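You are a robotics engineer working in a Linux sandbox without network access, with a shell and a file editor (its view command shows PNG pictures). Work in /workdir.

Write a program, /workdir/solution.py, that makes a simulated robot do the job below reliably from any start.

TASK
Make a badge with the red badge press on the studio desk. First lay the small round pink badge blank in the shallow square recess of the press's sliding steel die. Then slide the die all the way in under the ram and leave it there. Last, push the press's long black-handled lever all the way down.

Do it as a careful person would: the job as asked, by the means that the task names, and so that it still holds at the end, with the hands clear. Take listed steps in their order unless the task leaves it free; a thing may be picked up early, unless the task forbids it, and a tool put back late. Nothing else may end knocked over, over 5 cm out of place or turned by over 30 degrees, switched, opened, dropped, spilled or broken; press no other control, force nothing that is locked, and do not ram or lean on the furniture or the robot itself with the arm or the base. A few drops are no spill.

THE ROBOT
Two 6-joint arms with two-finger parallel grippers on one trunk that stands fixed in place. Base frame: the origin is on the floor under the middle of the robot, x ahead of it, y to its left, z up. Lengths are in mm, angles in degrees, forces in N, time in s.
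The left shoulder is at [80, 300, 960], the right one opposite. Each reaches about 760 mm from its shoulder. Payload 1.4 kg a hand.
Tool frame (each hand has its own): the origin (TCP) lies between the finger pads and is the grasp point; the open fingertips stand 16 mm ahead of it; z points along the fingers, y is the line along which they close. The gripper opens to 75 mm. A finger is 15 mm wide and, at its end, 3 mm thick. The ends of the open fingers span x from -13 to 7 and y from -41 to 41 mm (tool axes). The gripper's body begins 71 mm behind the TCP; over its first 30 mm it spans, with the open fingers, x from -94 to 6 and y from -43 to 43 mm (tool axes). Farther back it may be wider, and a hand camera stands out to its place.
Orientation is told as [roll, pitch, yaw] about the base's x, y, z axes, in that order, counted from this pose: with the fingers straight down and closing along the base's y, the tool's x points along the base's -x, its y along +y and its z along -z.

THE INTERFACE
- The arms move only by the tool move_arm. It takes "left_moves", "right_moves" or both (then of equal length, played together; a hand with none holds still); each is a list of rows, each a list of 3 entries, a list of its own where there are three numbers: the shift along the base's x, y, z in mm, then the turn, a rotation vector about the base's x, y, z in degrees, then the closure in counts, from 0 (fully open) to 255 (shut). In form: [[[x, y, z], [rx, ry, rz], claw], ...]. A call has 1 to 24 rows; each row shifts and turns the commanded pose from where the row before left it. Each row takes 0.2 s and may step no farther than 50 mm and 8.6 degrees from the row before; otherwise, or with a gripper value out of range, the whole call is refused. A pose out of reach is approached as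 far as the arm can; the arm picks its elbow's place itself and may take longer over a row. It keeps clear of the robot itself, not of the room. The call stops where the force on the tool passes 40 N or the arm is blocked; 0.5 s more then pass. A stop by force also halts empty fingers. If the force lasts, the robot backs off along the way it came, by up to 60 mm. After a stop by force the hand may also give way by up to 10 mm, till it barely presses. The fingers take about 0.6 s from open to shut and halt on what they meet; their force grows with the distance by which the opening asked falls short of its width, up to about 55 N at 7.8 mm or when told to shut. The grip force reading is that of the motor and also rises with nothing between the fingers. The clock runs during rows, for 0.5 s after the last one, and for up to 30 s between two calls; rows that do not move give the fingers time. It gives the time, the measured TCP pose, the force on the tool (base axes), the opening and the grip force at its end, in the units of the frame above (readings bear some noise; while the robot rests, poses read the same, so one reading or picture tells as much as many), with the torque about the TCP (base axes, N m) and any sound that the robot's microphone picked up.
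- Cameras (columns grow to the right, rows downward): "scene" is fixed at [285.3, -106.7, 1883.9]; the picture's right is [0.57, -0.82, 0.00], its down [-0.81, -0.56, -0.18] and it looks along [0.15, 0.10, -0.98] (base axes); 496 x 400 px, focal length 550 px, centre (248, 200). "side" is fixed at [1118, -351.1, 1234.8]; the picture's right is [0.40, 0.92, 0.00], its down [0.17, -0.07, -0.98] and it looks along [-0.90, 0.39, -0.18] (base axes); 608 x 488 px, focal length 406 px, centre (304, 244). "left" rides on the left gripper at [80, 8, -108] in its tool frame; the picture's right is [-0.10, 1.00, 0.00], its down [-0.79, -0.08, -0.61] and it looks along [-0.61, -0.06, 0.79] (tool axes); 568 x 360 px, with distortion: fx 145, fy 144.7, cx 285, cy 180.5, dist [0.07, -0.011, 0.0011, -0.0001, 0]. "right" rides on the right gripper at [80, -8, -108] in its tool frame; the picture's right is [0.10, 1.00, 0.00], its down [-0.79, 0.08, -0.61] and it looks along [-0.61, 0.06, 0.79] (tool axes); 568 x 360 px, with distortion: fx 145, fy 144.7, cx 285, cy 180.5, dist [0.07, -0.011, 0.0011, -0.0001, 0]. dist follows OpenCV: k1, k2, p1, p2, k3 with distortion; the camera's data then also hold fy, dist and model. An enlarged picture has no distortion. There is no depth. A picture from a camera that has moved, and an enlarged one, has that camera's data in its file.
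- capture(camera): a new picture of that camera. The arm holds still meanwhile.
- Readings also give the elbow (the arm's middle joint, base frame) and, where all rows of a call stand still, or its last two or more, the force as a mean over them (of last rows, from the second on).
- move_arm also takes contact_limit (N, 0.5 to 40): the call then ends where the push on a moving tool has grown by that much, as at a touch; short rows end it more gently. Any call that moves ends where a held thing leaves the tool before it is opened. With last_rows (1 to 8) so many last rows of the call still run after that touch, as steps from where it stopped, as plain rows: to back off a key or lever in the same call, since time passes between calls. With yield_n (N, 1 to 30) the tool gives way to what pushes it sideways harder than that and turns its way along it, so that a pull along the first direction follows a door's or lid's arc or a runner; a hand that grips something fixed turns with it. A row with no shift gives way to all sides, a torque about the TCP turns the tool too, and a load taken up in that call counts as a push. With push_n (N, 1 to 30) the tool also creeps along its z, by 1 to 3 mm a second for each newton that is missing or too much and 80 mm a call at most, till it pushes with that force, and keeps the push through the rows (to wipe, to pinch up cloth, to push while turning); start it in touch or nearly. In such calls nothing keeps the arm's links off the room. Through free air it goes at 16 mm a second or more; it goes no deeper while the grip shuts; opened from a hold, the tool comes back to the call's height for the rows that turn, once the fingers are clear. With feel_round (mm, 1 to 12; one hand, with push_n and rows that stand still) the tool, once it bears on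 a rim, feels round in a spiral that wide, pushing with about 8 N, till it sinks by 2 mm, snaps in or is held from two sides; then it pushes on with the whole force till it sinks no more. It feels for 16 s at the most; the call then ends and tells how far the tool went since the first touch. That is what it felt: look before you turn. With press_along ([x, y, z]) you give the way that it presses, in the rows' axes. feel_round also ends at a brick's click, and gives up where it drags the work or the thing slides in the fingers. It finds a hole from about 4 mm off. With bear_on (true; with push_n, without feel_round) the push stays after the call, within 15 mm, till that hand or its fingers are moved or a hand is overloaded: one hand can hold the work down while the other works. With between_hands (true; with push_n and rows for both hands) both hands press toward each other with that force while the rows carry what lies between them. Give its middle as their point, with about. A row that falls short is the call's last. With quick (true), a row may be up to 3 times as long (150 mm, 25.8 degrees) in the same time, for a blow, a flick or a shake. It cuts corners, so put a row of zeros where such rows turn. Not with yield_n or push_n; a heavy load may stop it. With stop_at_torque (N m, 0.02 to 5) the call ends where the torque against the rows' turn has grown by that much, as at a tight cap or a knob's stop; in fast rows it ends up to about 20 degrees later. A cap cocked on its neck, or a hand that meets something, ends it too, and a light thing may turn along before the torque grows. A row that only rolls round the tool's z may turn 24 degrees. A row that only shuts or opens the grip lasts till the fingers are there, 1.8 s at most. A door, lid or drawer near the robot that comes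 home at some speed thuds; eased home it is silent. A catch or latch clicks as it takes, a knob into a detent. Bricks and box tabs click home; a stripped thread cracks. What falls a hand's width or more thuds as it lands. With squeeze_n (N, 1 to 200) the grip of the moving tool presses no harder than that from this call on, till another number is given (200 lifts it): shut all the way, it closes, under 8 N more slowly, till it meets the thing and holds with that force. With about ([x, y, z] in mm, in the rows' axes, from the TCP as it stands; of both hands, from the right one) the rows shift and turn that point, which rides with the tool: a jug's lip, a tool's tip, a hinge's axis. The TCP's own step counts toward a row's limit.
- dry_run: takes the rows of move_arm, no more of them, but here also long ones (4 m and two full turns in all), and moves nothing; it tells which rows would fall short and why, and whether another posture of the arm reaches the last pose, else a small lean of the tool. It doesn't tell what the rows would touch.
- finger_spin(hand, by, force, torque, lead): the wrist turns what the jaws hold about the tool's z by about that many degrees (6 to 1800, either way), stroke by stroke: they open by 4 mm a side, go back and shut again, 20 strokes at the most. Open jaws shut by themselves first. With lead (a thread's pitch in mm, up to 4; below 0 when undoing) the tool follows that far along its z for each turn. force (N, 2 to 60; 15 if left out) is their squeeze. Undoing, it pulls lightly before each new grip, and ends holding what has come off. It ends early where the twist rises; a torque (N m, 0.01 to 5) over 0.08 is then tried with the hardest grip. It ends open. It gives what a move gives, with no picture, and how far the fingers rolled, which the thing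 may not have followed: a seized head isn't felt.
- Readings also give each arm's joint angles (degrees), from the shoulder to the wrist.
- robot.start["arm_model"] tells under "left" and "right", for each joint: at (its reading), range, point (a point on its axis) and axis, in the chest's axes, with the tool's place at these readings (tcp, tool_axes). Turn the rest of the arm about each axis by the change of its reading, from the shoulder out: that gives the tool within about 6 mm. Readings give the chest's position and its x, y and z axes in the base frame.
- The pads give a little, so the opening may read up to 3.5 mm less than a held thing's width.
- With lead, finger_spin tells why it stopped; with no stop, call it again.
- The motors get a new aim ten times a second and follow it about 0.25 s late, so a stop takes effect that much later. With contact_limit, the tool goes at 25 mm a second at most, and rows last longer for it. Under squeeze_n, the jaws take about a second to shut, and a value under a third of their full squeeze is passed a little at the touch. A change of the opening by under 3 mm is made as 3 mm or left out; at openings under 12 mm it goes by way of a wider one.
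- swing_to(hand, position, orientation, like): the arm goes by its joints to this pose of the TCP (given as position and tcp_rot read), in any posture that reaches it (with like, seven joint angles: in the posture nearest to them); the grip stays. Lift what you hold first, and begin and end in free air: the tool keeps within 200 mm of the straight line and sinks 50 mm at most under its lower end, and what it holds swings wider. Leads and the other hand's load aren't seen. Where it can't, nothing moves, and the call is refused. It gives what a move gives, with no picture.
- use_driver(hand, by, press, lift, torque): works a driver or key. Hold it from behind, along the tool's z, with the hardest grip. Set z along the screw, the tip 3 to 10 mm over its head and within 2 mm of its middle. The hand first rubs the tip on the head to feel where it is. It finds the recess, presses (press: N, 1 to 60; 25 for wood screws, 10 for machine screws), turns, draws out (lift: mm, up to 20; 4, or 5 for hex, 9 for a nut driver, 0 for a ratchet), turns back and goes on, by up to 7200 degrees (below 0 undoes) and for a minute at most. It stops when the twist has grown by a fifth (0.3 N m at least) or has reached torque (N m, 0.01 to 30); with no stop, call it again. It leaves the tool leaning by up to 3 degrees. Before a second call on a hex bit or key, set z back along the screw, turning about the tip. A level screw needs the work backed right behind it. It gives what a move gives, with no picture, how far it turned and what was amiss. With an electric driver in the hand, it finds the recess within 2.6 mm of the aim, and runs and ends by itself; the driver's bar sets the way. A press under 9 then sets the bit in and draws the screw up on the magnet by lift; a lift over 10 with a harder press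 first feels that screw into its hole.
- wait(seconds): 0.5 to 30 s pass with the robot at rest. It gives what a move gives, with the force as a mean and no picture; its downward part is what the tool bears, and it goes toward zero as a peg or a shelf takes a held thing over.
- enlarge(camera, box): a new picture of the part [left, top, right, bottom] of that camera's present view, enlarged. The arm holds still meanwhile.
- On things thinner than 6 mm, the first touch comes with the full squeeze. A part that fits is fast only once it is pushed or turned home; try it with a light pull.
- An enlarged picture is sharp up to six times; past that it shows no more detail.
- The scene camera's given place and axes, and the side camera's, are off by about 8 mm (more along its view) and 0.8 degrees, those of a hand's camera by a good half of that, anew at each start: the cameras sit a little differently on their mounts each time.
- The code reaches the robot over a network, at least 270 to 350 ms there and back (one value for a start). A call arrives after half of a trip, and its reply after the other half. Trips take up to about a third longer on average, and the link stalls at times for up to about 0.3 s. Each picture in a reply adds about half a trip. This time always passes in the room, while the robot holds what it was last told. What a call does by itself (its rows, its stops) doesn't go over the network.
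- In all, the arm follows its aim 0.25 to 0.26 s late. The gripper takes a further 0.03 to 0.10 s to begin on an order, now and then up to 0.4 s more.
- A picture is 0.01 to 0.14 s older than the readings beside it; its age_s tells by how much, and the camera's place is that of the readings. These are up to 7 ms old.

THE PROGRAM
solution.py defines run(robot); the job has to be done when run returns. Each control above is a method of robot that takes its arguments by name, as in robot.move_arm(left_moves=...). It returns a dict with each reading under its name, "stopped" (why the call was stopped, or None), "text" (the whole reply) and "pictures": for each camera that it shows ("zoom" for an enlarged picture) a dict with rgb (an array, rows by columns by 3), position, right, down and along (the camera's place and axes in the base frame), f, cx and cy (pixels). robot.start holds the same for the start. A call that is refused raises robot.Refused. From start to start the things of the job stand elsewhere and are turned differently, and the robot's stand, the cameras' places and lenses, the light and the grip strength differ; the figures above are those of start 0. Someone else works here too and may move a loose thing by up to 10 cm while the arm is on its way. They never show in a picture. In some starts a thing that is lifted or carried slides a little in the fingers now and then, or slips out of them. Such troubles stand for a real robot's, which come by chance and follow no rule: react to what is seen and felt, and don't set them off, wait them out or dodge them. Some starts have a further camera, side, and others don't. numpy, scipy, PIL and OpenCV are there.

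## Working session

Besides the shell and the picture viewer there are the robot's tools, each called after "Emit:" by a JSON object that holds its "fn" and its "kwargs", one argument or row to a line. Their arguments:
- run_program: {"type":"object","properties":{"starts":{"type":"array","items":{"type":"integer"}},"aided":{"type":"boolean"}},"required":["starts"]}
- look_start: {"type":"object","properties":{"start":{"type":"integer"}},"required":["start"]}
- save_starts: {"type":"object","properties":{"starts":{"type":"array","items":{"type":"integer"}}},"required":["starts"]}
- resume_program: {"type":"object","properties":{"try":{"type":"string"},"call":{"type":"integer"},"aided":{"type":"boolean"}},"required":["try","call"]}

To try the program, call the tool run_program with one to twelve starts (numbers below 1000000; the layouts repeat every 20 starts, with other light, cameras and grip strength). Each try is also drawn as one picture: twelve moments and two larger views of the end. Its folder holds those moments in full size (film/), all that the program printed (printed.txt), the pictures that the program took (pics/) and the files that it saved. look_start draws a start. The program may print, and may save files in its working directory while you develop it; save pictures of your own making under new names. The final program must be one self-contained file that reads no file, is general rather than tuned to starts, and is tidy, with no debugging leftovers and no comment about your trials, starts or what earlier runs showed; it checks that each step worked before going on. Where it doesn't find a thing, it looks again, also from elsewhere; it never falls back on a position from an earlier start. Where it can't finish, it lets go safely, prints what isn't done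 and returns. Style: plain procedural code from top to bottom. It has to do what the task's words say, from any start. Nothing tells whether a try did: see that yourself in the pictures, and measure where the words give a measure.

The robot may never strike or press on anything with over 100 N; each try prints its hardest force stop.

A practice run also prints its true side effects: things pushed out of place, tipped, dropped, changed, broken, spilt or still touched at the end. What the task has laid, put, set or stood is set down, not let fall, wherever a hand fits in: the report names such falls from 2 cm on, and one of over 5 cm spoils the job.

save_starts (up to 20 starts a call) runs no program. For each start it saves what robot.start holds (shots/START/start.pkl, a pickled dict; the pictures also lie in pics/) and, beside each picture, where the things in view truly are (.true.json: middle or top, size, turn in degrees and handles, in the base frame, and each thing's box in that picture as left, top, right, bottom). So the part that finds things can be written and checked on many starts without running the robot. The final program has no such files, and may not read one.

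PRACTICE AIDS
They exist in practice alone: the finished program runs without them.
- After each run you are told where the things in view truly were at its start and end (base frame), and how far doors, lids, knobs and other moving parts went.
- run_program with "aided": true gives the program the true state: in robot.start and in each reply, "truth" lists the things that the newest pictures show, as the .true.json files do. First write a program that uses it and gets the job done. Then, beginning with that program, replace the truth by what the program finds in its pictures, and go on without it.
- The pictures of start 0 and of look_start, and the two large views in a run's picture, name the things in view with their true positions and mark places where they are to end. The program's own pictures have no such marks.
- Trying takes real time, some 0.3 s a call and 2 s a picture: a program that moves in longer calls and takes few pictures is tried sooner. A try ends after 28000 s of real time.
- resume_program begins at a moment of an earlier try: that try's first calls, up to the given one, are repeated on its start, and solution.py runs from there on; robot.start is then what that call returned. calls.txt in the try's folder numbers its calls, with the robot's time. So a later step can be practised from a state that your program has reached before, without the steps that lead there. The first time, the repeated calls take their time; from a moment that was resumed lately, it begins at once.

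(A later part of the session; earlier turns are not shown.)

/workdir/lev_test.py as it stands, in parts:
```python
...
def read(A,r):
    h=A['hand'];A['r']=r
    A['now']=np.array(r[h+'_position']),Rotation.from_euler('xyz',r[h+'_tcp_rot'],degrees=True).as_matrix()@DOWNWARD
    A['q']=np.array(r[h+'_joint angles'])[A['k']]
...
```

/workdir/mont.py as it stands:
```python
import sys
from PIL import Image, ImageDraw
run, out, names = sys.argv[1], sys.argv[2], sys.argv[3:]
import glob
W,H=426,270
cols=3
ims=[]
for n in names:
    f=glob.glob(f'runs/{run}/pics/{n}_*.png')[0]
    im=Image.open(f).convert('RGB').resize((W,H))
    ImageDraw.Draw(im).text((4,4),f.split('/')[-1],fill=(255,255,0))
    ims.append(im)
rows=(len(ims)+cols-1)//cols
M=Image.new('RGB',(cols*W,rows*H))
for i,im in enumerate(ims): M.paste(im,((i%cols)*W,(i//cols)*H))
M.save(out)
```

```bash
cd /workdir && cat solution.py
```

```text
"""Makes a badge: lays the blank in the die's recess, slides the die under the ram, pushes the lever down.

Lengths are in mm, angles in degrees, forces in N. A pose or frame is a pair (position, rotation matrix).
The press frame has its origin under the middle of the base, u along the slide, v to the left and z up.
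"""
import cv2
import numpy as np
from scipy.optimize import least_squares
from scipy.spatial.transform import Rotation

UP = np.array([0., 0., 1.])
DOWNWARD = np.diag([-1., 1., -1.])

# The things of the job.
BLANK_RADIUS, BLANK_HEIGHT, RING_RADIUS = 19.5, 4., 15.72
DIE_U, DIE_TOP, DIE_TRAVEL = -80.15, 39.95, 115.
RECESS_U, RECESS_DEPTH, RECESS_PLAY = -79.9, 3., 1.1
KNOB_U, KNOB_TOP = -135.15, 61.9
PIVOT_U, PIVOT_Z, LEVER_LENGTH = 102., 190., 231.
LEVER_UP, LEVER_DOWN = 55., 3.8  # the lever's rise at rest, and with the ram on the blank
FULL_PUSH = 32.  # on the lever's handle, for the ram to crimp the blank
RED, STEEL, BLACK, WOOD, NOTHING = range(5)

# In tool axes: the corner on which a forward-leaning fingertip touches down, and its end as the hand's camera sees it.
TIP, APEX = np.array([7., 0., 16.]), np.array([5., 0., 15.1])
# In tool axes: where the wrist bends.
WRIST = np.array([-44., 0., -240.])
# The joints' stiffness in N mm/rad, from the shoulder to the wrist.
STIFFNESS = np.array([80e3, 80e3, 80e3, 10e3, 10e3, 10e3])
# The most that a push may bend a joint, and hold the tool back from its command, before the arm counts as blocked.
MOST_GIVE, MOST_LAG = 8.3, 120.
# The elbow's angle when the arm is stretched.
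STRETCHED = 14.
# A turn of the joints that takes the hand a little up, and is wider than the play that their friction leaves.
DETOUR = np.array([1., -3.5, 2.5, -2., 0., 0.])
# The fingers' opening round the blank, their flattest lean at the desk, and how deep they take the lever's handle.
OPENING, FLATTEST, GRIP_DEPTH = 54., 50., 12.


# ---------------------------------------------------------------- geometry

def turn(vector):
    return Rotation.from_rotvec(np.asarray(vector, float), degrees=True).as_matrix()


def twist(rotation):
    return Rotation.from_matrix(rotation).as_rotvec(degrees=True)


def length(vector):
    return np.linalg.norm(vector, axis=-1)


def unit(vector):
    return vector / np.maximum(length(vector), 1e-9)[..., None]


def heading(vector):
    return np.degrees(np.arctan2(vector[1], vector[0]))


def tilt_to(normal):
    """The shortest rotation that takes the vertical to this normal."""
    axis = np.cross(UP, normal)
    return turn(axis / max(length(axis), 1e-15) * np.degrees(np.arctan2(length(axis), normal[2])))


def place(frame, points):
    return frame[0] + np.asarray(points, float) @ frame[1].T


def local(frame, points):
    return (np.asarray(points, float) - frame[0]) @ frame[1]


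def circle(centre, normal, radius, angles):
    flat = np.c_[np.cos(angles), np.sin(angles), 0 * angles]
    return centre + np.multiply.outer(radius, flat @ tilt_to(normal).T)


# ---------------------------------------------------------------- pictures

def eye_of(picture):
    """The camera's pose; its axes are the picture's right, down and along."""
    u, _, vt = np.linalg.svd(np.array([picture['right'], picture['down'], picture['along']]).T)
    return np.array(picture['position'], float), u @ vt


def pixels(picture, eye, points):
    seen = local(eye, points)
    xy = seen[..., :2] / np.maximum(seen[..., 2:], 1e-3)
    if 'dist' in picture:
        r2 = np.minimum((xy ** 2).sum(-1, keepdims=True), 6.)
        xy = xy * (1 + picture['dist'][0] * r2 + picture['dist'][1] * r2 ** 2)
    return xy * [picture['f'], picture.get('fy', picture['f'])] + [picture['cx'] - .5, picture['cy'] - .5]


def ray_of(picture, eye, pixel):
    """The line of sight through a pixel of a picture that has no distortion."""
    xy = (np.asarray(pixel) + .5 - [picture['cx'], picture['cy']]) / picture['f']
    return unit(eye[1] @ np.r_[xy, 1.])


def inside(picture, px, margin=2):
    rows, columns = picture['rgb'].shape[:2]
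    return ((px > margin) & (px < np.array([columns, rows]) - 1 - margin)).all(-1)


def sample(image, px):
    grid = px.reshape(len(px), -1, 2).astype(np.float32)
    values = cv2.remap(image, grid[..., 0], grid[..., 1], cv2.INTER_LINEAR, borderMode=cv2.BORDER_REPLICATE)
    return values.reshape(px.shape[:-1])


def channels(picture):
    """Redness, in which the desk is neutral, and brightness."""
    rgb = picture['rgb'].astype(np.float32)
    return rgb @ np.float32([1, -2, 1]), rgb.mean(2)


def pinkness(rgb):
    logs = np.log(rgb.astype(np.float32) + 5)
    red, blue = logs[..., 0] - logs[..., 1], logs[..., 2] - logs[..., 1]
    return np.clip(np.minimum(np.minimum(red - .15, .95 - red), blue + .48) / .16, 0, 1)


def top_view(picture, eye, image, height, corner, size, step):
    """The image laid out on a level plane; columns run along x and rows along y."""
    x, y = np.meshgrid(corner[0] + step * np.arange(size[0]), corner[1] + step * np.arange(size[1]))
    points = np.stack([x, y, np.full(x.shape, height)], -1)
    px = pixels(picture, eye, points)
    return sample(image, px) * (inside(picture, px, 0) & (unit(points - eye[0]) @ eye[1][:, 2] > .35))


# ---------------------------------------------------------------- seeing the press

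def press_parts(slide):
    """Boxes (low corner, high corner, rounding, colour, outline points per edge) and upright posts."""
    die = DIE_U + slide
    boxes = [((-140, -75, 0), (140, 75, 16), 4, RED, (90, 50, 6)),
             ((-130.1, 36.4, 16), (70.5, 44.15, 24), 1, STEEL, (70, 3, 2)),
             ((-130.1, -44.15, 16), (70.5, -36.4, 24), 1, STEEL, (70, 3, 2)),
             ((die - 33.65, -33.65, 16), (die + 33.65, 33.65, DIE_TOP), 2, STEEL, (30, 30, 8)),
             ((die - 62.05, -11.7, 28), (die - 33.65, 11.7, 38), 1.5, BLACK, (10, 8, 2)),
             ((81, -21.7, 16), (125, 21.7, 190), 4, RED, (8, 8, 30)),
             ((15.3, -21.9, 115.6), (85, 21.9, 150), 4, RED, (12, 8, 8))]
    posts = [(KNOB_U + slide, 7.8, 38, KNOB_TOP, BLACK), (35, 24, 60, 80, STEEL), (35, 8, 80, 180, STEEL)]
    return boxes, posts


def first_hit(parts, origin, rays, skip=-1):
    """Distance to, and colour of, the first part that each ray meets."""
    rays = np.where(np.abs(rays) < 1e-9, 1e-9, rays)
    far = np.where(rays[:, 2] < 0, -origin[2] / rays[:, 2], 1e6)
    colour = np.where(rays[:, 2] < 0, WOOD, NOTHING)
    spans = []
    for low, high, _, kind, _ in parts[0]:
        a, b = (low - origin) / rays, (high - origin) / rays
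        spans.append((np.minimum(a, b).max(1), np.maximum(a, b).min(1), kind))
    for u, radius, bottom, top, kind in parts[1]:
        offset, square = origin[:2] - [u, 0], (rays[:, :2] ** 2).sum(1)
        middle = -rays[:, :2] @ offset / square
        half = np.sqrt(np.maximum(middle ** 2 - (offset @ offset - radius ** 2) / square, 0))
        a, b = (bottom - origin[2]) / rays[:, 2], (top - origin[2]) / rays[:, 2]
        spans.append((np.maximum(middle - half, np.minimum(a, b)), np.minimum(middle + half, np.maximum(a, b)), kind))
    for number, (near, back, kind) in enumerate(spans):
        hit = (near < back) & (near > 0) & (near < far) & (skip != number)
        far, colour = np.where(hit, near, far), np.where(hit, kind, colour)
    return far, colour


def outline(parts, origin):
    """Points on the parts' outlines as seen from origin, with outward normals, part numbers and colours."""
    pieces = []

    def add(points, normals, number, kind, keep):
        pieces.append((points[keep], normals[keep], np.full(keep.sum(), number), np.full(keep.sum(), kind)))

    for number, (low, high, rounding, kind, counts) in enumerate(parts[0]):
        ends = {-1: np.array(low) + rounding, 1: np.array(high) - rounding}
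        for axis, a, b in ((0, 1, 2), (1, 0, 2), (2, 0, 1)):
            for side_a, side_b in ((-1, -1), (-1, 1), (1, -1), (1, 1)):
                if kind == STEEL and (axis == 2 or side_b < 0 or origin[2] < high[2]):
                    continue
                points = np.linspace(ends[-1], ends[1], 2 * counts[axis] + 1)[1::2]
                points[:, a], points[:, b] = ends[side_a][a], ends[side_b][b]
                normals = unit(np.cross(np.eye(3)[axis], points - origin))
                normals *= np.sign(normals[:, a] * side_a + normals[:, b] * side_b)[:, None]
                keep = (normals[:, a] * side_a >= 0) & (normals[:, b] * side_b >= 0)
                add(points + rounding * normals, normals, number, kind, keep)
    u, radius, bottom, top, kind = parts[1][0]
    towards = (origin - [u, 0, 0]) * [1, 1, 0]
    sine = min(radius / length(towards), 1)
    for side in (-1, 1):
        normal = unit(towards) * sine + side * np.cross(UP, unit(towards)) * np.sqrt(1 - sine ** 2)
        points = np.linspace([u, 0, bottom + 3], [u, 0, top - 3], 10) + radius * normal
        add(points, np.tile(normal, (10, 1)), len(parts[0]), kind, np.ones(10, bool))
    radial = circle(0, UP, 1., np.linspace(0, 2 * np.pi, 24, endpoint=False))
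    points = [u, 0, top - 1] + (radius - 1) * radial
    normals = unit(np.cross(np.cross(UP, radial), points - origin))
    normals *= np.sign((normals * (radial + UP)).sum(1))[:, None]
    add(points + normals, normals, len(parts[0]), kind, ((normals * radial).sum(1) >= 0) & (normals[:, 2] >= 0))
    return [np.concatenate(column) for column in zip(*pieces)]


def visible_edges(picture, eye, parts):
    """The outline points in view, their normals, what changes outward (1 redder, -1 less red, 2 brighter) and
    which of them slide with the die."""
    points, normals, numbers, kinds = outline(parts, eye[0])
    px = pixels(picture, eye, points)
    keep = inside(picture, px, 4) & (unit(points - eye[0]) @ eye[1][:, 2] > .3)
    if 'hidden' in picture:
        keep &= sample(picture['hidden'], px) < .5
    behind = []
    for offset in (-1.5, 0, 1.5, 3):
        far, colour = first_hit(parts, eye[0], unit(points + offset * normals - eye[0]), numbers)
        keep &= far > length(points - eye[0]) - 2
        behind.append(colour)
    back = behind[2]
    change = np.select([(kinds != RED) & (back == RED), (kinds == RED) & (back == WOOD),
                        (kinds == BLACK) & ((back == STEEL) | (back == WOOD))], [1, -1, 2])
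    keep &= (behind[1] == back) & (behind[3] == back) & (change != 0)
    return points[keep], normals[keep], change[keep], np.isin(numbers[keep], (3, 4, 7))


def trace_edges(picture, eye, points, normals, change, reach):
    """Where the picture shows each edge within reach pixels, the direction across it, and whether it does."""
    red, light = channels(picture)
    if reach > 6:
        red = 120 * red / (light + 25)
    px = pixels(picture, eye, points)
    along = unit(pixels(picture, eye, points + .2 * np.cross(normals, unit(points - eye[0]))) - px)
    across = along[:, ::-1] * [1, -1]
    across *= np.sign((across * (pixels(picture, eye, points + .2 * normals) - px)).sum(1))[:, None]
    steps = np.arange(-reach - 3, reach + 3.01, .5)
    grid = (px[:, None, None] + steps[:, None, None] * across[:, None, None]
            + np.arange(-2, 3)[:, None] * along[:, None, None])
    profile = np.where((change == 2)[:, None], sample(light, grid).mean(2),
                       sample(red, grid).mean(2) * np.sign(change)[:, None])
    taps = np.arange(-6, 7) * .5
    kernel = taps * np.exp(-taps ** 2 / 2.88)
    slope = cv2.filter2D(profile.astype(np.float32), -1, np.float32(kernel / (kernel @ taps))[None])[:, 6:-6]
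    steps = steps[6:-6]
    best = np.argmax(slope * np.exp(-.5 * (steps / reach) ** 2), 1)
    peak = np.clip(best, 1, len(steps) - 2)
    a, b, c = (slope[np.arange(len(peak)), peak + k] for k in (-1, 0, 1))
    offset = steps[peak] + .5 * np.clip((a - c) / np.minimum(2 * (a - 2 * b + c), -1e-6), -1, 1)
    return px + offset[:, None] * across, across, (best == peak) & (b > 2.5)


def aim_at_press(picture, eye, parts, span):
    """Turns the camera by up to span degrees so that the model lies best on the picture."""
    points, normals, change, _ = visible_edges(picture, eye, parts)
    points, normals, change = points[change != 2], normals[change != 2], change[change != 2]
    if len(points) < 20:
        return eye
    red, light = channels(picture)
    distance = np.median(length(points - eye[0]))
    image = cv2.GaussianBlur(red / (light + 25), (0, 0), max(1.5 * picture['f'] / distance, .7))
    pairs = np.stack([points + 3 * normals, points - 3 * normals], 1)
    angles = np.arange(-span, span + .01, np.degrees(2.5 / distance))
    best = (-1, eye)
    for spin in Rotation.from_rotvec([(a, b, c) for a in angles for b in angles for c in (-5, -2.5, 0, 2.5, 5)],
                                     degrees=True).as_matrix():
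        px = pixels(picture, (eye[0], eye[1] @ spin), pairs)
        values = sample(image, px)
        score = (np.tanh(3 * (values[:, 0] - values[:, 1]) * change) * inside(picture, px).all(1)).mean()
        if score > best[0]:
            best = (score, (eye[0], eye[1] @ spin))
    return best[1]


def fit_press(picture, camera, frame, slide, reaches, span=0, level=0.):
    """Fits the press's model to a picture. Returns its frame, the die's slide and the share of the edges that fit."""
    eye = local(frame, camera[0]), frame[1].T @ camera[1]
    if span:
        eye = aim_at_press(picture, eye, press_parts(slide), span)
    for reach in reaches:
        points, normals, change, sliding = visible_edges(picture, eye, press_parts(slide))
        if len(points) < 40:
            return frame, slide, 0.
        found, across, good = trace_edges(picture, eye, points, normals, change, reach)
        pivot = points.mean(0)

        def moved_eye(x):
            spin = turn(x[:3])
            return pivot + spin @ (eye[0] - pivot) + x[3:6], spin @ eye[1]

        def misses(x):
            trial = moved_eye(x)
            px = pixels(picture, trial, points + np.outer(sliding, [x[6] * (reach < 6), 0, 0]))
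            slant = np.degrees(camera[1] @ trial[1].T @ UP)[:2]
            return np.r_[((px - found) * across).sum(1)[good], .3 * x, np.tile(slant * level, 20)]

        fit = least_squares(misses, np.zeros(7), loss='cauchy', f_scale=max(reach / 6, .5))
        eye, slide = moved_eye(fit.x), slide + fit.x[6]
    fits = np.zeros(len(points), bool)
    fits[good] = np.abs(fit.fun[:good.sum()]) < 1
    rotation = camera[1] @ eye[1].T
    share = min(fits.mean(), .2 + fits[sliding].sum() / max(sliding.sum(), 20))
    return (camera[0] - rotation @ eye[0], rotation), slide, share


def press_guesses(picture, palest):
    """Frames in which the red base, with the steel die on it, matches a picture from afar; the best come first."""
    red, light = channels(picture)
    image = np.clip((red / (light + 25) - palest) / palest, 0, 1)
    step, corner = 5., np.array([0., -900.])
    x, y = np.meshgrid(*[step * np.arange(-36, 37)] * 2)
    matches = []
    for height in np.arange(650., 851., 40.):
        top = top_view(picture, eye_of(picture), image, height + 20, corner, (220, 360), step)
< truncated lines 313-1052 >
...   points, yaw = place(press['frame'], np.linspace(start, end, 8)), die_yaw(arm, press) + 18 * arm['side']
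    farthest = max(points, key=lambda point: length(point - arm['points'][0]))
    pitch = least_pitch(arm, lambda pitch: with_tip_at(farthest, leaning(yaw, pitch)), 28., 66.)
    if pitch is None:
        raise RuntimeError('the blank lies out of reach')
    poses = [with_tip_at(point, leaning(yaw, pitch)) for point in points]
    move(robot, arm, [shifted(poses[0], 35 * UP), shifted(poses[0], 12 * UP)], gap, 15., within=2.)
    book_trail(arm)
    aims = [pressing_aim(arm, joint_angles(arm, pose, 0.), pose[0], -4 * UP) for pose in poses]
    command(robot, arm, aims[:1], stride=8.)
    command(robot, arm, aims[1:], stride=8.)
    command(robot, arm, [shifted(arm['aim'], 60 * UP)], stride=15.)
    return spot + .8 * way


def pick_up(robot, arm, press, centre, normal):
    """Takes the blank by its rim and lifts it a little. Returns where it is in tool axes, or None."""
    grip = straddle(robot, arm, press, centre, normal)
    if grip is None:
        return None
    set_fingers(robot, arm, 0, squeeze_n=15)
    if arm['width'] > 30:
        move(robot, arm, [shifted(tool_of(arm), 16 * UP)], stride=8., within=7.)
    return held_blank(robot, arm, press, (grip[0] * [1, 0, 1], grip[1]))


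def let_go(robot, arm, press):
    """Lowers whatever the fingers hold onto what lies below, opens them and lifts the hand."""
    if arm['claw'] == 255 and arm['width'] > 30:
        tip = local(press['frame'], place(tool_of(arm), TIP))
        above = tip + circle(50 * UP, UP, np.array([0., 22.]), np.arange(8) * np.pi / 4).reshape(-1, 3)
        drop = min(first_hit(press_parts(press['slide']), spot, -UP[None])[0][0] for spot in above) - 50
        move(robot, arm, [shifted(tool_of(arm), -max(drop - 1, 0) * UP)], stride=8., within=3.)
    set_fingers(robot, arm, OPENING, squeeze_n=200)
    move(robot, arm, [shifted(tool_of(arm), 35 * UP)], stride=15.)


def carry_to_die(robot, arm, press):
    """Carries the blank low over the desk and in from the side of the press. Returns whether nothing stopped it."""
    frame, tool = press['frame'], tool_of(arm)
    u, v, _ = local(frame, place(tool, TIP))
    side = 1 if v > 0 else -1
    if abs(u) < 150 and abs(v) < 85:
        way = [[u, v, 56]]
    else:
        way = [[-115, 140 * side, 26], [-100, 128 * side, 50]]
        if u < 0 and abs(v) < 110:
            way.insert(0, [min(u, -190), 120 * side, 24])
    rotation = leaning(die_yaw(arm, press), np.degrees(np.arccos(-tool[1][2, 2])))
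    over_die = [[-92, 60 * side, 57]] * (len(way) > 1) + [[DIE_U + press['slide'] - 5, 0, 57]]
    return (move(robot, arm, [with_tip_at(place(frame, spot), tool[1]) for spot in way], stride=20., within=6.)
            and move(robot, arm, [with_tip_at(place(frame, spot), rotation) for spot in over_die], stride=20.))


def set_in_recess(robot, arm, press, grip):
    """Lands the blank until it hangs just over the recess, and lets go. Returns whether it got that far."""
    going, unclear = carry_to_die(robot, arm, press), 0
    for attempt in range(24):
        if not going or arm['width'] < 30 or unclear > 2:
            break
        held = held_blank(robot, arm, press, grip)
        if held is None or not look_at_press(robot, arm, press, blank=place(tool_of(arm), held[0])):
            going, unclear = move(robot, arm, [shifted(tool_of(arm), 10 * UP)], stride=10.), unclear + 1
            continue
        tool, grip = tool_of(arm), held
        offset, tip = off_recess(press, place(tool, grip[0])), local(press['frame'], place(tool, TIP))
        error, gap = offset[:2], min(offset[2] - RECESS_DEPTH, tip[2] + 1 - DIE_TOP)
        if np.abs(error).max() < .55 + .02 * attempt and gap < 4.2:
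            set_fingers(robot, arm, OPENING)
            return True
        shift = press['frame'][1] @ np.r_[-error, (2.6 if attempt else 4.) - gap]
        gain = 1. if attempt < 2 or length(shift) > 4 else .55
        going = land(robot, arm, nudged(arm, gain * shift, -np.degrees(tool[1][2, 1]) * (attempt < 2)))
    return False


def lay_blank(robot, arm, press):
    """Finds the blank and lays it in the recess, again and again until it is seen to lie there."""
    seen = find_blank(robot, arm, press)
    for _ in range(12):
        if seated(press, *seen):
            return
        if hemmed_in(press, seen[0]) or grasp_turn(arm, press, seen[0]) is None:
            spot = work_clear(robot, arm, press, *seen)
            seen = look_from_above(robot, arm, press, spot) or find_blank(robot, arm, press)
            continue
        grip, seen = pick_up(robot, arm, press, *seen), None
        laid = grip is not None and set_in_recess(robot, arm, press, grip)
        let_go(robot, arm, press)
        if laid and look_at_press(robot, arm, press):
            seen = look_at_blank(robot, arm, place(press['frame'], [RECESS_U + press['slide'], 0, DIE_TOP + 1]))
        seen = seen or find_blank(robot, arm, press)
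    if not seated(press, *seen):
        raise RuntimeError('the blank does not come to lie in the recess')


# ---------------------------------------------------------------- the die and the lever

def knob_pose(arm, press, slide):
    """The tool's pose on the die's knob; a flat hand pushes best and stays clear of the press's head."""
    point = place(press['frame'], [KNOB_U + slide + 3, 0, KNOB_TOP - 14])

    def pose_at(pitch):
        return with_tip_at(point, leaning(heading(press['frame'][1][:, 0]), pitch))

    far = length((point - arm['points'][0])[:2])
    pitch = least_pitch(arm, pose_at, max(30 + .14 * slide, min(far / 9, 54)), 64.)
    if pitch is None:
        raise RuntimeError('the knob is out of reach')
    return pose_at(pitch)


def push_die(robot, arm, stations):
    """Pushes the knob along its stations. Returns whether it stood near the last one and stayed under a harder push."""
    force, stalls, last = push_along(robot, [arm], [[station] for station in stations], 10.), 0, stations[-1]
    while force is not None and force < 16 and (stalls < 3 or force < 8) and behind_station(arm, last) > -14:
        force, before = force + 2, behind_station(arm, last)
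        if push_toward(robot, [arm], [moved_on(arm, last, max(before, 4))], force, 10., rests=2) is None:
            return stalls > 0
        stalls = stalls + 1 if before - 1.2 < behind_station(arm, last) < 14 else 0
    return stalls >= 3


def slide_die(robot, arm, press):
    """Takes the die by its knob, pushes it against its stop and looks whether it stands there."""
    along = press['frame'][1][:, 0]
    for attempt in range(4):
        poses = [knob_pose(arm, press, slide) for slide in np.linspace(press['slide'], DIE_TRAVEL + 4, 7)]
        travel(robot, arm, press, shifted(poses[0], 32 * UP), 50)
        move(robot, arm, poses[:1], stride=10., within=3.)
        set_fingers(robot, arm, 0, squeeze_n=45)
        home = False
        if 9 < arm['width'] < 22:
            start = place(tool_of(arm), TIP)
            home = push_die(robot, arm, [(pose, pose[0], along, along) for pose in poses[1:]])
            press['slide'] = min(press['slide'] + (place(tool_of(arm), TIP) - start) @ along, DIE_TRAVEL)
            command(robot, arm, [pressing_aim(arm, arm['posture'], arm['read'][0], 2 * along)], stride=10.)
        set_fingers(robot, arm, 50, squeeze_n=200)
        move(robot, arm, [shifted(tool_of(arm), 40 * UP - 40 * along)], stride=15.)
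        if not survey(robot, arm, press):
            raise RuntimeError('the die cannot be seen')
        seen_home, felt_home = press['slide'] > DIE_TRAVEL - .6, home and press['slide'] > DIE_TRAVEL - 8
        if (seen_home and felt_home) or (attempt > 0 and (seen_home or felt_home)):
            return
    raise RuntimeError('the die does not go all the way in')


def lever_station(arm, press, rise):
    """The station of a hand on its end of the lever's handle; None if it is out of reach.

    The leading hand comes from the front; the other one comes from the side and leans away from it, toward the pivot.
    The thrust leans toward the line from the wrist to the handle, which spares the wrist's weak joints."""
    frame, side, swing = press['frame'], arm['side'], .6 * (rise - LEVER_DOWN)
    cosine, sine = np.cos(np.radians(rise)), np.sin(np.radians(rise))
    off_stem = side * (36 if arm['leads'] else 43)
    handle = place(frame, [PIVOT_U - LEVER_LENGTH * cosine, off_stem, PIVOT_Z + LEVER_LENGTH * sine])

    def pose_at(pitch):
        own = leaning(0, pitch, -90 * side) if arm['leads'] else turn([0, 24 - swing, 0]) @ leaning(-90 * side, pitch)
        return handle + GRIP_DEPTH * frame[1] @ own[:, 2], frame[1] @ own

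    pitch = least_pitch(arm, pose_at, 36 + swing if arm['leads'] else 42., 100.)
    if pitch is None:
        return None
    pose, way = pose_at(pitch), frame[1] @ [-sine, 0, -cosine]
    line = unit(handle - place(pose, WRIST))
    return pose, handle, way, way + (line @ way) * (line - (line @ way) * way)


def lever_track(arm, press):
    """An arm's stations from the lever's rest to its lowest place; None if one of them is out of reach."""
    stations = [lever_station(arm, press, rise) for rise in np.linspace(LEVER_UP, LEVER_DOWN, 10)]
    return None if any(station is None for station in stations) else stations


def way_to_handle(arm, press, grip):
    """The poses on the way to a grip on the lever's handle: where the hand waits, and just short of the handle."""
    frame, before = press['frame'], shifted(grip, -75 * grip[1][:, 2])
    if arm['leads']:
        return [shifted(before, frame[1] @ [-70, 0, -70]), before]
    point, yaw = place(frame, [-70, 190 * arm['side'], 230]), heading(-arm['side'] * frame[1][:, 1])
    pitch = least_pitch(arm, lambda pitch: (point, leaning(yaw, pitch)), 10.) or 45.
    return [(point, leaning(yaw, pitch)), shifted(before, 25 * arm['side'] * frame[1][:, 1])]


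def take_handle(robot, arm, press):
    """Measures the press with the arm's own camera and grips its end of the handle. Returns its track, or None."""
    press, track = dict(press), lever_track(arm, press)
    if track is None:
        return None
    waiting = way_to_handle(arm, press, track[0][0])[0]
    for aside in ([0, 0, 0], [-30, 40 * arm['side'], -30]):
        move(robot, arm, [shifted(waiting, press['frame'][1] @ aside)], 70, within=8.)
        if look_at_press(robot, arm, press, rough=True):
            track = lever_track(arm, press) or track
            break
    before = way_to_handle(arm, press, track[0][0])[1]
    if move(robot, arm, [before], within=8.) and move(robot, arm, [track[0][0]], stride=15., within=4.):
        set_fingers(robot, arm, 0, squeeze_n=24)
    if 12 < arm['width'] < 33:
        return track
    leave_handle(robot, arm, press, track)
    return None


def leave_handle(robot, arm, press, track):
    set_fingers(robot, arm, 70 if arm['leads'] else 50, squeeze_n=200)
    waiting, before = way_to_handle(arm, press, track[0][0])
    move(robot, arm, [before, waiting], stride=20.)


def bear_down(robot, arms, stations, force):
    """Grips hard and presses the lever harder and harder on its stop. Returns whether it took the full push there."""
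    play(robot, arms, [[arm['aim'] for arm in arms]] * 3, squeeze_n=200)
    held = [(tool_of(arm), place(tool_of(arm), [0, 0, -GRIP_DEPTH]), way, thrust)
            for arm, (_, _, way, thrust) in zip(arms, stations)]
    felt = 0.
    for force in np.arange(force + 3, 32., 3.):
        held = [moved_on(arm, station) for arm, station in zip(arms, held)]
        if push_toward(robot, arms, held, force, 10., rests=3) is None:
            return False
        behind = min(behind_station(arm, station) for arm, station in zip(arms, stations))
        felt = max(felt, sum(arm['push'] @ stations[0][2] for arm in arms))
        if behind < -60 or min(arm['width'] for arm in arms) < 12:
            return False
        if felt > 1.4 * FULL_PUSH:
            break
    return felt > FULL_PUSH and behind < 10


def work_lever(robot, arms, tracks):
    """Takes the held lever down, presses it home and eases it up again. Returns whether it took the full push."""
    steps = list(zip(*tracks))
    force = push_along(robot, arms, steps[1:], 20. / len(arms))
    pressed = force is not None and bear_down(robot, arms, steps[-1], force)
    above = [step for step in steps[:0:-1] if behind_station(arms[0], step[0]) < 0]
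    aims = [[pressing_aim(arm, joint_angles(arm, pose, 0.), point, -2 * thrust)
             for arm, (pose, point, _, thrust) in zip(arms, step)] for step in above + steps[:1]]
    play(robot, arms, aims, 12., squeeze_n=24)
    return pressed


def push_lever(robot, arm, press):
    """Works the lever with both hands, since one soft arm alone is too weak for the crimp, and lets go of it."""
    other = arm['other']
    move(robot, arm, [shifted(tool_of(arm), press['frame'][1] @ [-60, 0, 80])], 70)
    move(robot, other, [shifted(tool_of(other), 70 * UP)], 70)
    for _ in range(3):
        grips = [(holder, take_handle(robot, holder, press)) for holder in (other, arm)]
        holds = [(holder, track) for holder, track in grips if track is not None]
        pressed = len(holds) > 0 and work_lever(robot, *zip(*holds))
        for holder, track in holds[::-1]:
            leave_handle(robot, holder, press, track)
        if pressed:
            return
    raise RuntimeError('the lever was not felt to take the full push at its lowest place')


# ---------------------------------------------------------------- the job

def choose_arm(robot, arms, press):
    """Takes the arm that faces the press squarely, and draws the other one back if it is in the way."""
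    middle, along = press['frame'][0], press['frame'][1][:, 0]
    arm, other = sorted(arms, key=lambda arm: -unit((middle - arm['points'][0]) * [1, 1, 0]) @ along)
    arm['leads'], other['leads'], arm['other'] = True, False, other
    if length(other['read'][0] - middle) < 480:
        move(robot, other, [shifted(tool_of(other), [-110, 170 * other['side'], 25])])
    return arm


def run(robot):
    steps = [(lay_blank, 'laying the blank in the recess'), (slide_die, 'sliding the die in'),
             (push_lever, 'pushing the lever down')]
    arms, arm = [new_arm(robot, hand) for hand in ('left', 'right')], None
    try:
        press = find_press(robot, arms)
        arm = choose_arm(robot, arms, press)
        while steps:
            steps[0][0](robot, arm, press)
            del steps[0]
        print('Done: the blank lies in the recess, the die is in and the lever has been all the way down.')
    except (RuntimeError, robot.Refused) as trouble:
        print('Not done: ' + ', '.join(name for _, name in steps) + f' ({trouble}).')
        if arm is not None:
            set_fingers(robot, arm['other'], 70)
            let_go(robot, arm, press)
```

```bash
cd /workdir && python3 mont.py 068_start2000 m2000.png 007 012 015 018 023 027 028 033 037 && python3 mont.py 068_start2006 m2006.png 015 020 022 029 032 037 039 045 046 047 053 057 && python3 mont.py 068_start2009 m2009.png 014 019 021 028 031 037 041 044 045 050 055 058 && python3 mont.py 069_start2014 m2014.png 012 015 019 023 026 032 039 040 043 044 058 062 && for s in 068_start2000 068_start2006 068_start2009 069_start2014; do echo == $s; ls runs/$s; sed -n 8,45p runs/$s/calls.txt | cut -c1-150; done
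```

```text
== 068_start2000
calls.txt
film
film.png
pics
printed.txt
solution.py
8 15.6 s move_arm
9 17.2 s move_arm
10 17.6 s enlarge
11 19.4 s move_arm
12 19.8 s enlarge
13 21.7 s move_arm
14 23.0 s move_arm
15 23.3 s enlarge
16 25.2 s move_arm
17 26.3 s move_arm
18 29.3 s move_arm
19 29.7 s enlarge
20 31.2 s move_arm
21 32.6 s move_arm
22 33.0 s capture
23 33.6 s enlarge
24 36.3 s move_arm
25 37.6 s move_arm
26 38.7 s move_arm
27 39.1 s enlarge
28 40.8 s move_arm
29 43.9 s move_arm
30 44.3 s enlarge
31 47.8 s move_arm
32 48.2 s enlarge
33 49.8 s move_arm
34 52.0 s move_arm
35 53.5 s move_arm
36 54.8 s move_arm
37 56.0 s move_arm
38 56.3 s enlarge
39 58.8 s move_arm
40 62.3 s move_arm
41 62.6 s enlarge
42 63.4 s enlarge
43 66.8 s move_arm
44 67.1 s enlarge
45 67.9 s enlarge
== 068_start2006
calls.txt
film
film.png
pics
printed.txt
solution.py
8 15.6 s move_arm
9 17.2 s move_arm
10 17.6 s enlarge
11 19.8 s move_arm
12 20.2 s enlarge
13 22.8 s move_arm
14 24.4 s move_arm
15 26.1 s move_arm
16 26.4 s enlarge
17 28.5 s move_arm
18 28.8 s enlarge
19 30.6 s move_arm
20 31.7 s move_arm
21 33.2 s move_arm
22 34.3 s move_arm
23 35.8 s move_arm
24 36.2 s enlarge
25 38.5 s move_arm
26 38.8 s enlarge
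27 40.5 s move_arm
28 41.9 s move_arm
29 43.5 s move_arm
30 43.8 s enlarge
31 46.2 s move_arm
32 46.5 s enlarge
33 48.5 s move_arm
34 49.5 s move_arm
35 50.8 s move_arm
36 51.8 s move_arm
37 52.2 s enlarge
38 53.2 s capture
39 53.7 s enlarge
40 55.8 s move_arm
41 56.8 s move_arm
42 58.0 s move_arm
43 59.0 s move_arm
44 59.3 s enlarge
45 61.3 s move_arm
== 068_start2009
calls.txt
film
film.png
pics
printed.txt
solution.py
8 14.7 s move_arm
9 16.3 s move_arm
10 16.6 s enlarge
11 18.8 s move_arm
12 19.1 s enlarge
13 21.8 s move_arm
14 23.2 s move_arm
15 24.9 s move_arm
16 25.2 s enlarge
17 27.8 s move_arm
18 28.1 s enlarge
19 29.7 s move_arm
20 30.9 s move_arm
21 32.5 s move_arm
22 33.5 s move_arm
23 35.1 s move_arm
24 35.5 s enlarge
25 37.2 s move_arm
26 37.5 s enlarge
27 39.6 s move_arm
28 40.7 s move_arm
29 41.9 s move_arm
30 42.9 s move_arm
31 43.2 s enlarge
32 45.1 s move_arm
33 48.1 s move_arm
34 48.5 s enlarge
35 49.9 s move_arm
36 51.3 s move_arm
37 51.6 s capture
38 52.2 s enlarge
39 54.5 s move_arm
40 55.6 s move_arm
41 56.8 s move_arm
42 57.1 s enlarge
43 58.9 s move_arm
44 60.0 s move_arm
45 63.1 s move_arm
== 069_start2014
calls.txt
film
film.png
pics
printed.txt
solution.py
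8 16.2 s move_arm
9 17.9 s move_arm
10 18.3 s enlarge
11 19.9 s move_arm
12 20.2 s enlarge
13 22.1 s move_arm
14 23.2 s move_arm
15 24.4 s move_arm
16 24.8 s enlarge
17 27.3 s move_arm
18 30.4 s move_arm
19 30.7 s enlarge
20 34.1 s move_arm
21 34.4 s enlarge
22 36.0 s move_arm
23 38.7 s move_arm
24 40.1 s move_arm
25 41.4 s move_arm
26 41.7 s enlarge
27 44.6 s move_arm
28 45.7 s move_arm
29 47.6 s move_arm
30 48.9 s move_arm
31 50.4 s move_arm
32 50.7 s capture
33 51.2 s enlarge
34 55.0 s move_arm
35 55.3 s enlarge
36 56.0 s enlarge
37 58.4 s move_arm
38 59.7 s move_arm
39 60.8 s move_arm
40 61.8 s move_arm
41 63.7 s move_arm
42 67.4 s move_arm
43 69.2 s move_arm
44 71.3 s move_arm
45 72.5 s move_arm
```

View /workdir/m2000.png

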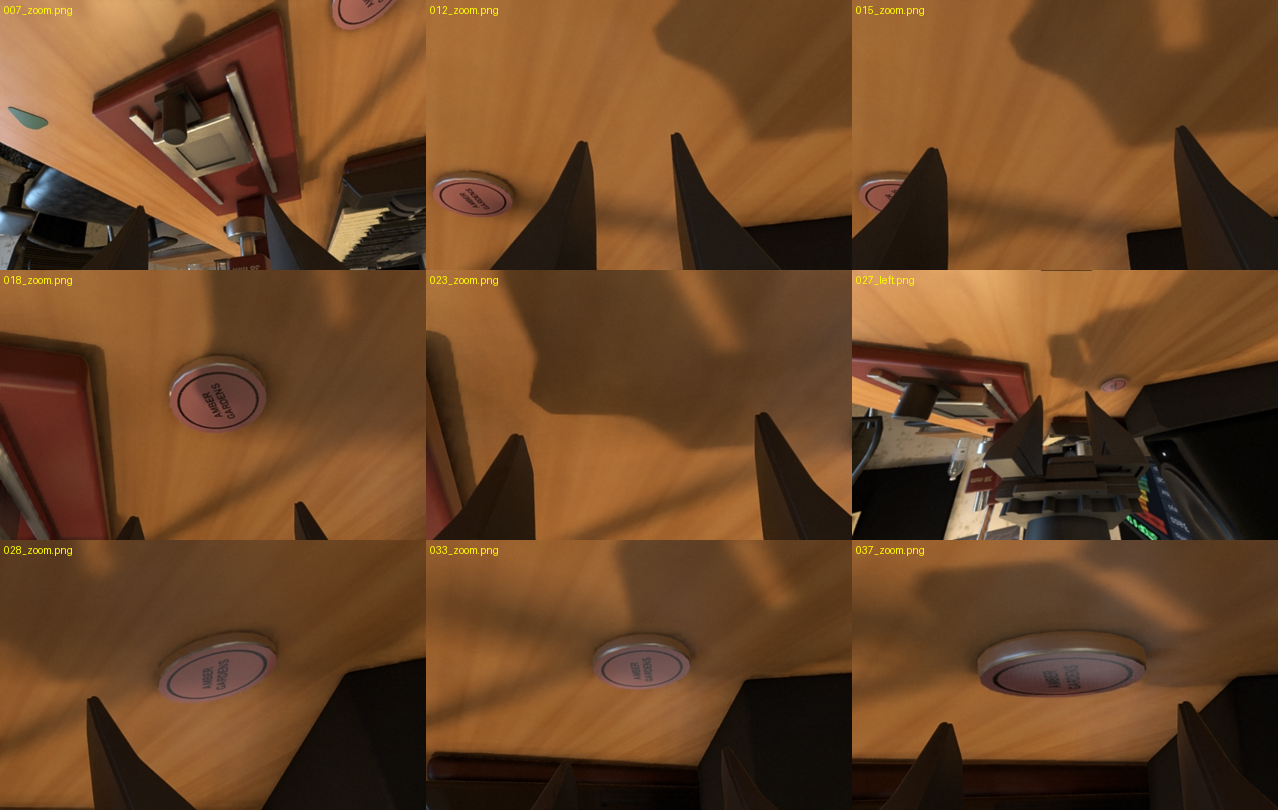

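View /workdir/m2006.png

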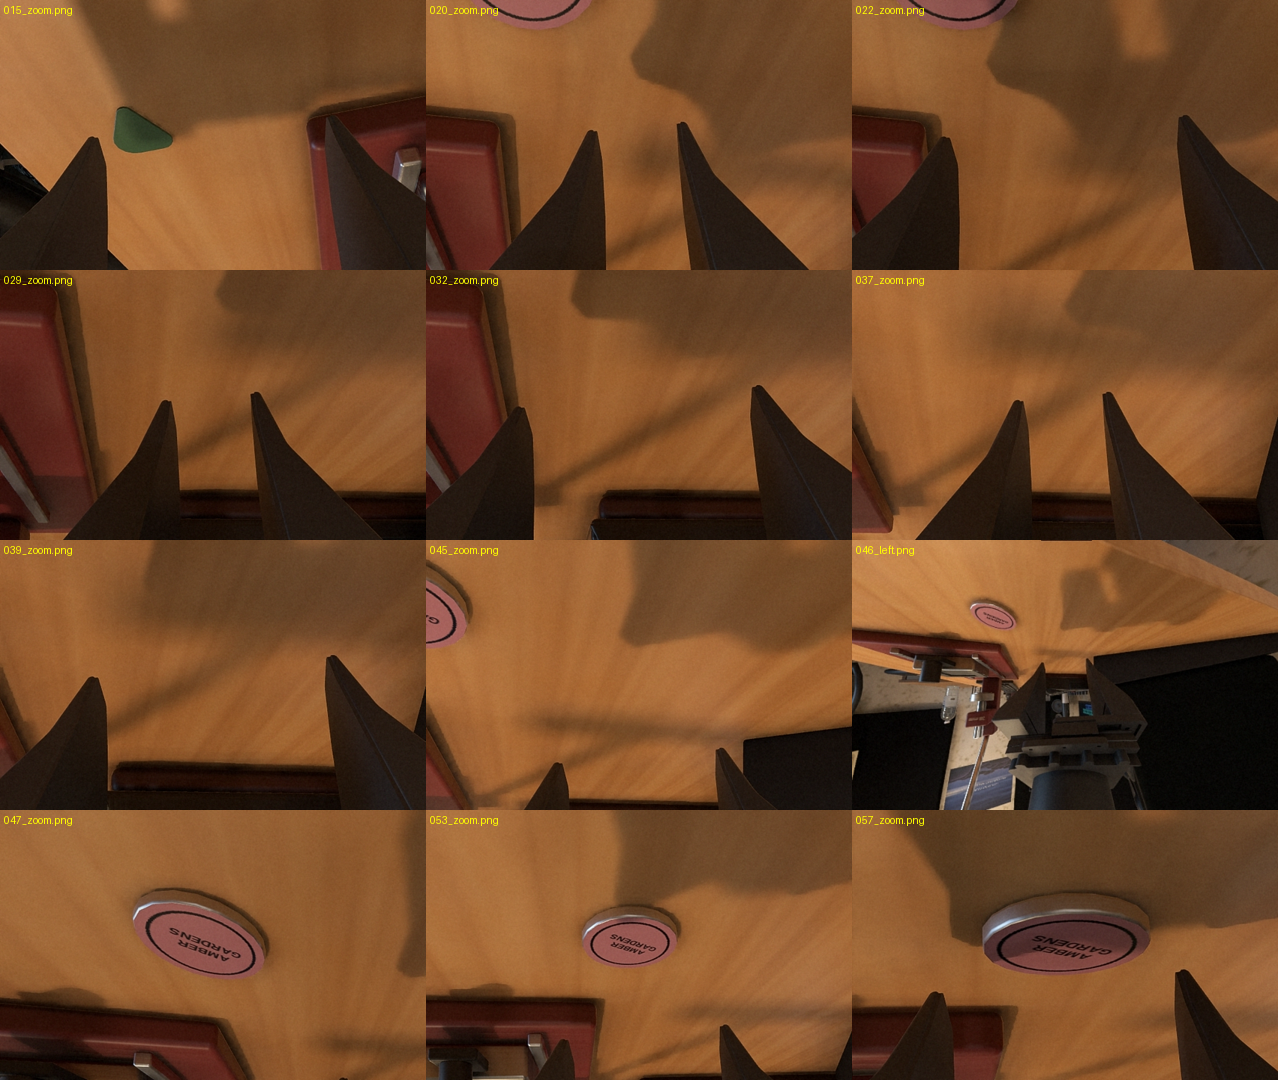

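View /workdir/m2009.png

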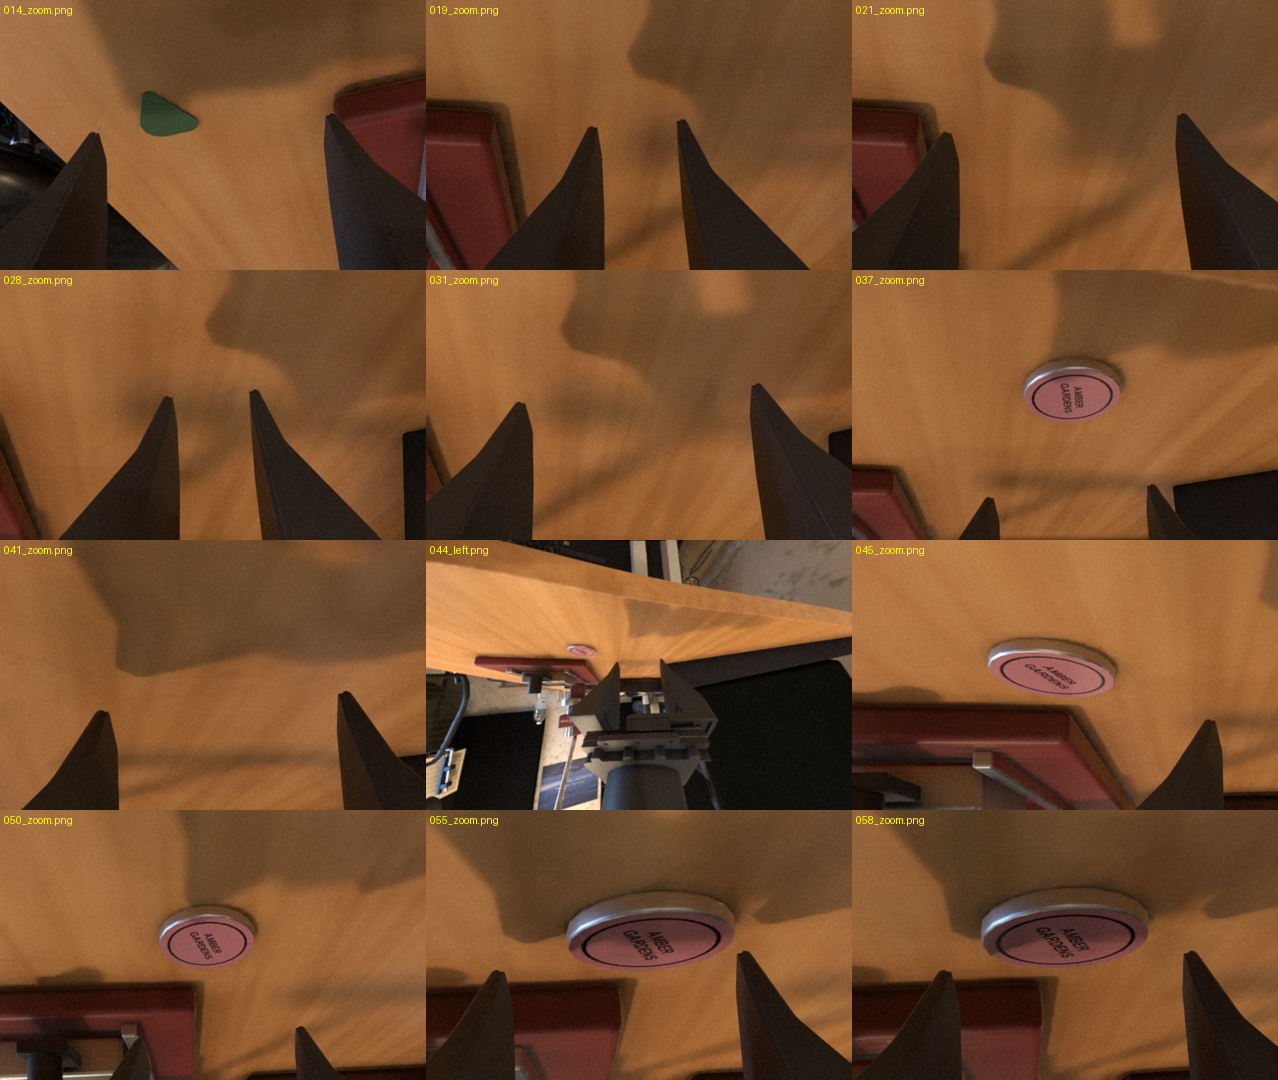

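View /workdir/m2014.png

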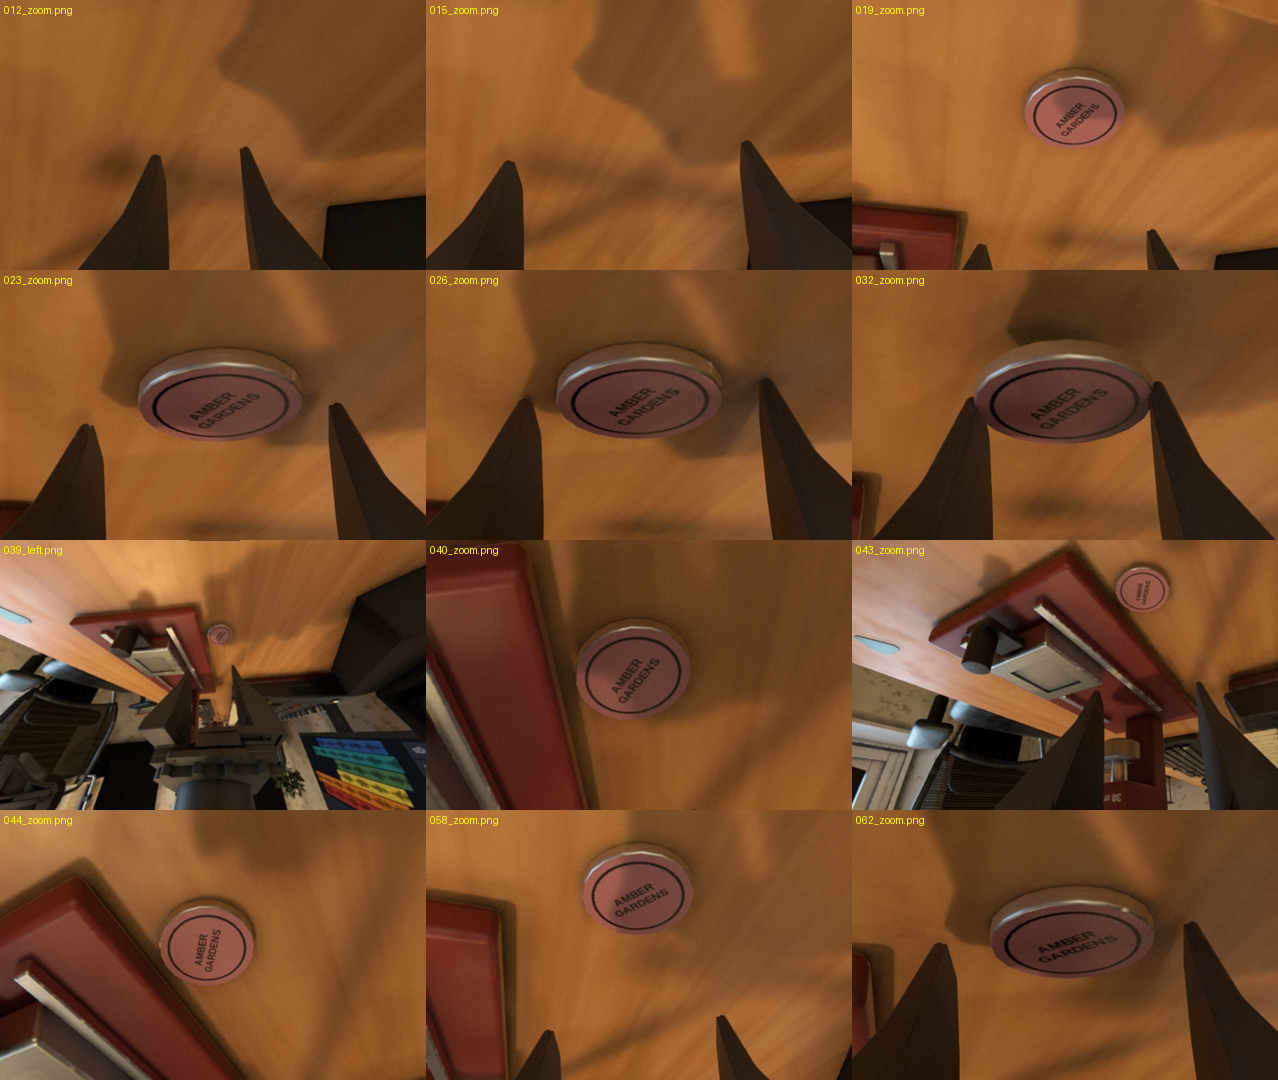

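```bash
cd /workdir && python3 -c "import ast;ast.parse(open('solution.py').read());print('parses')" && grep -nE "^(import|from) |print\(|open\(|truth|imwrite|\.save\(|pickle|json|DEBUG|TODO" solution.py; for d in runs/068_* runs/069_*; do cmp -s solution.py $d/solution.py || echo "differs: $d"; done; cat runs/068_*/printed.txt runs/069_*/printed.txt | sort | uniq -c
```

```text
parses
6:import cv2
7:import numpy as np
8:from scipy.optimize import least_squares
9:from scipy.spatial.transform import Rotation
1332:        print('Done: the blank lies in the recess, the die is in and the lever has been all the way down.')
1334:        print('Not done: ' + ', '.join(name for _, name in steps) + f' ({trouble}).')
     20 Done: the blank lies in the recess, the die is in and the lever has been all the way down.
```

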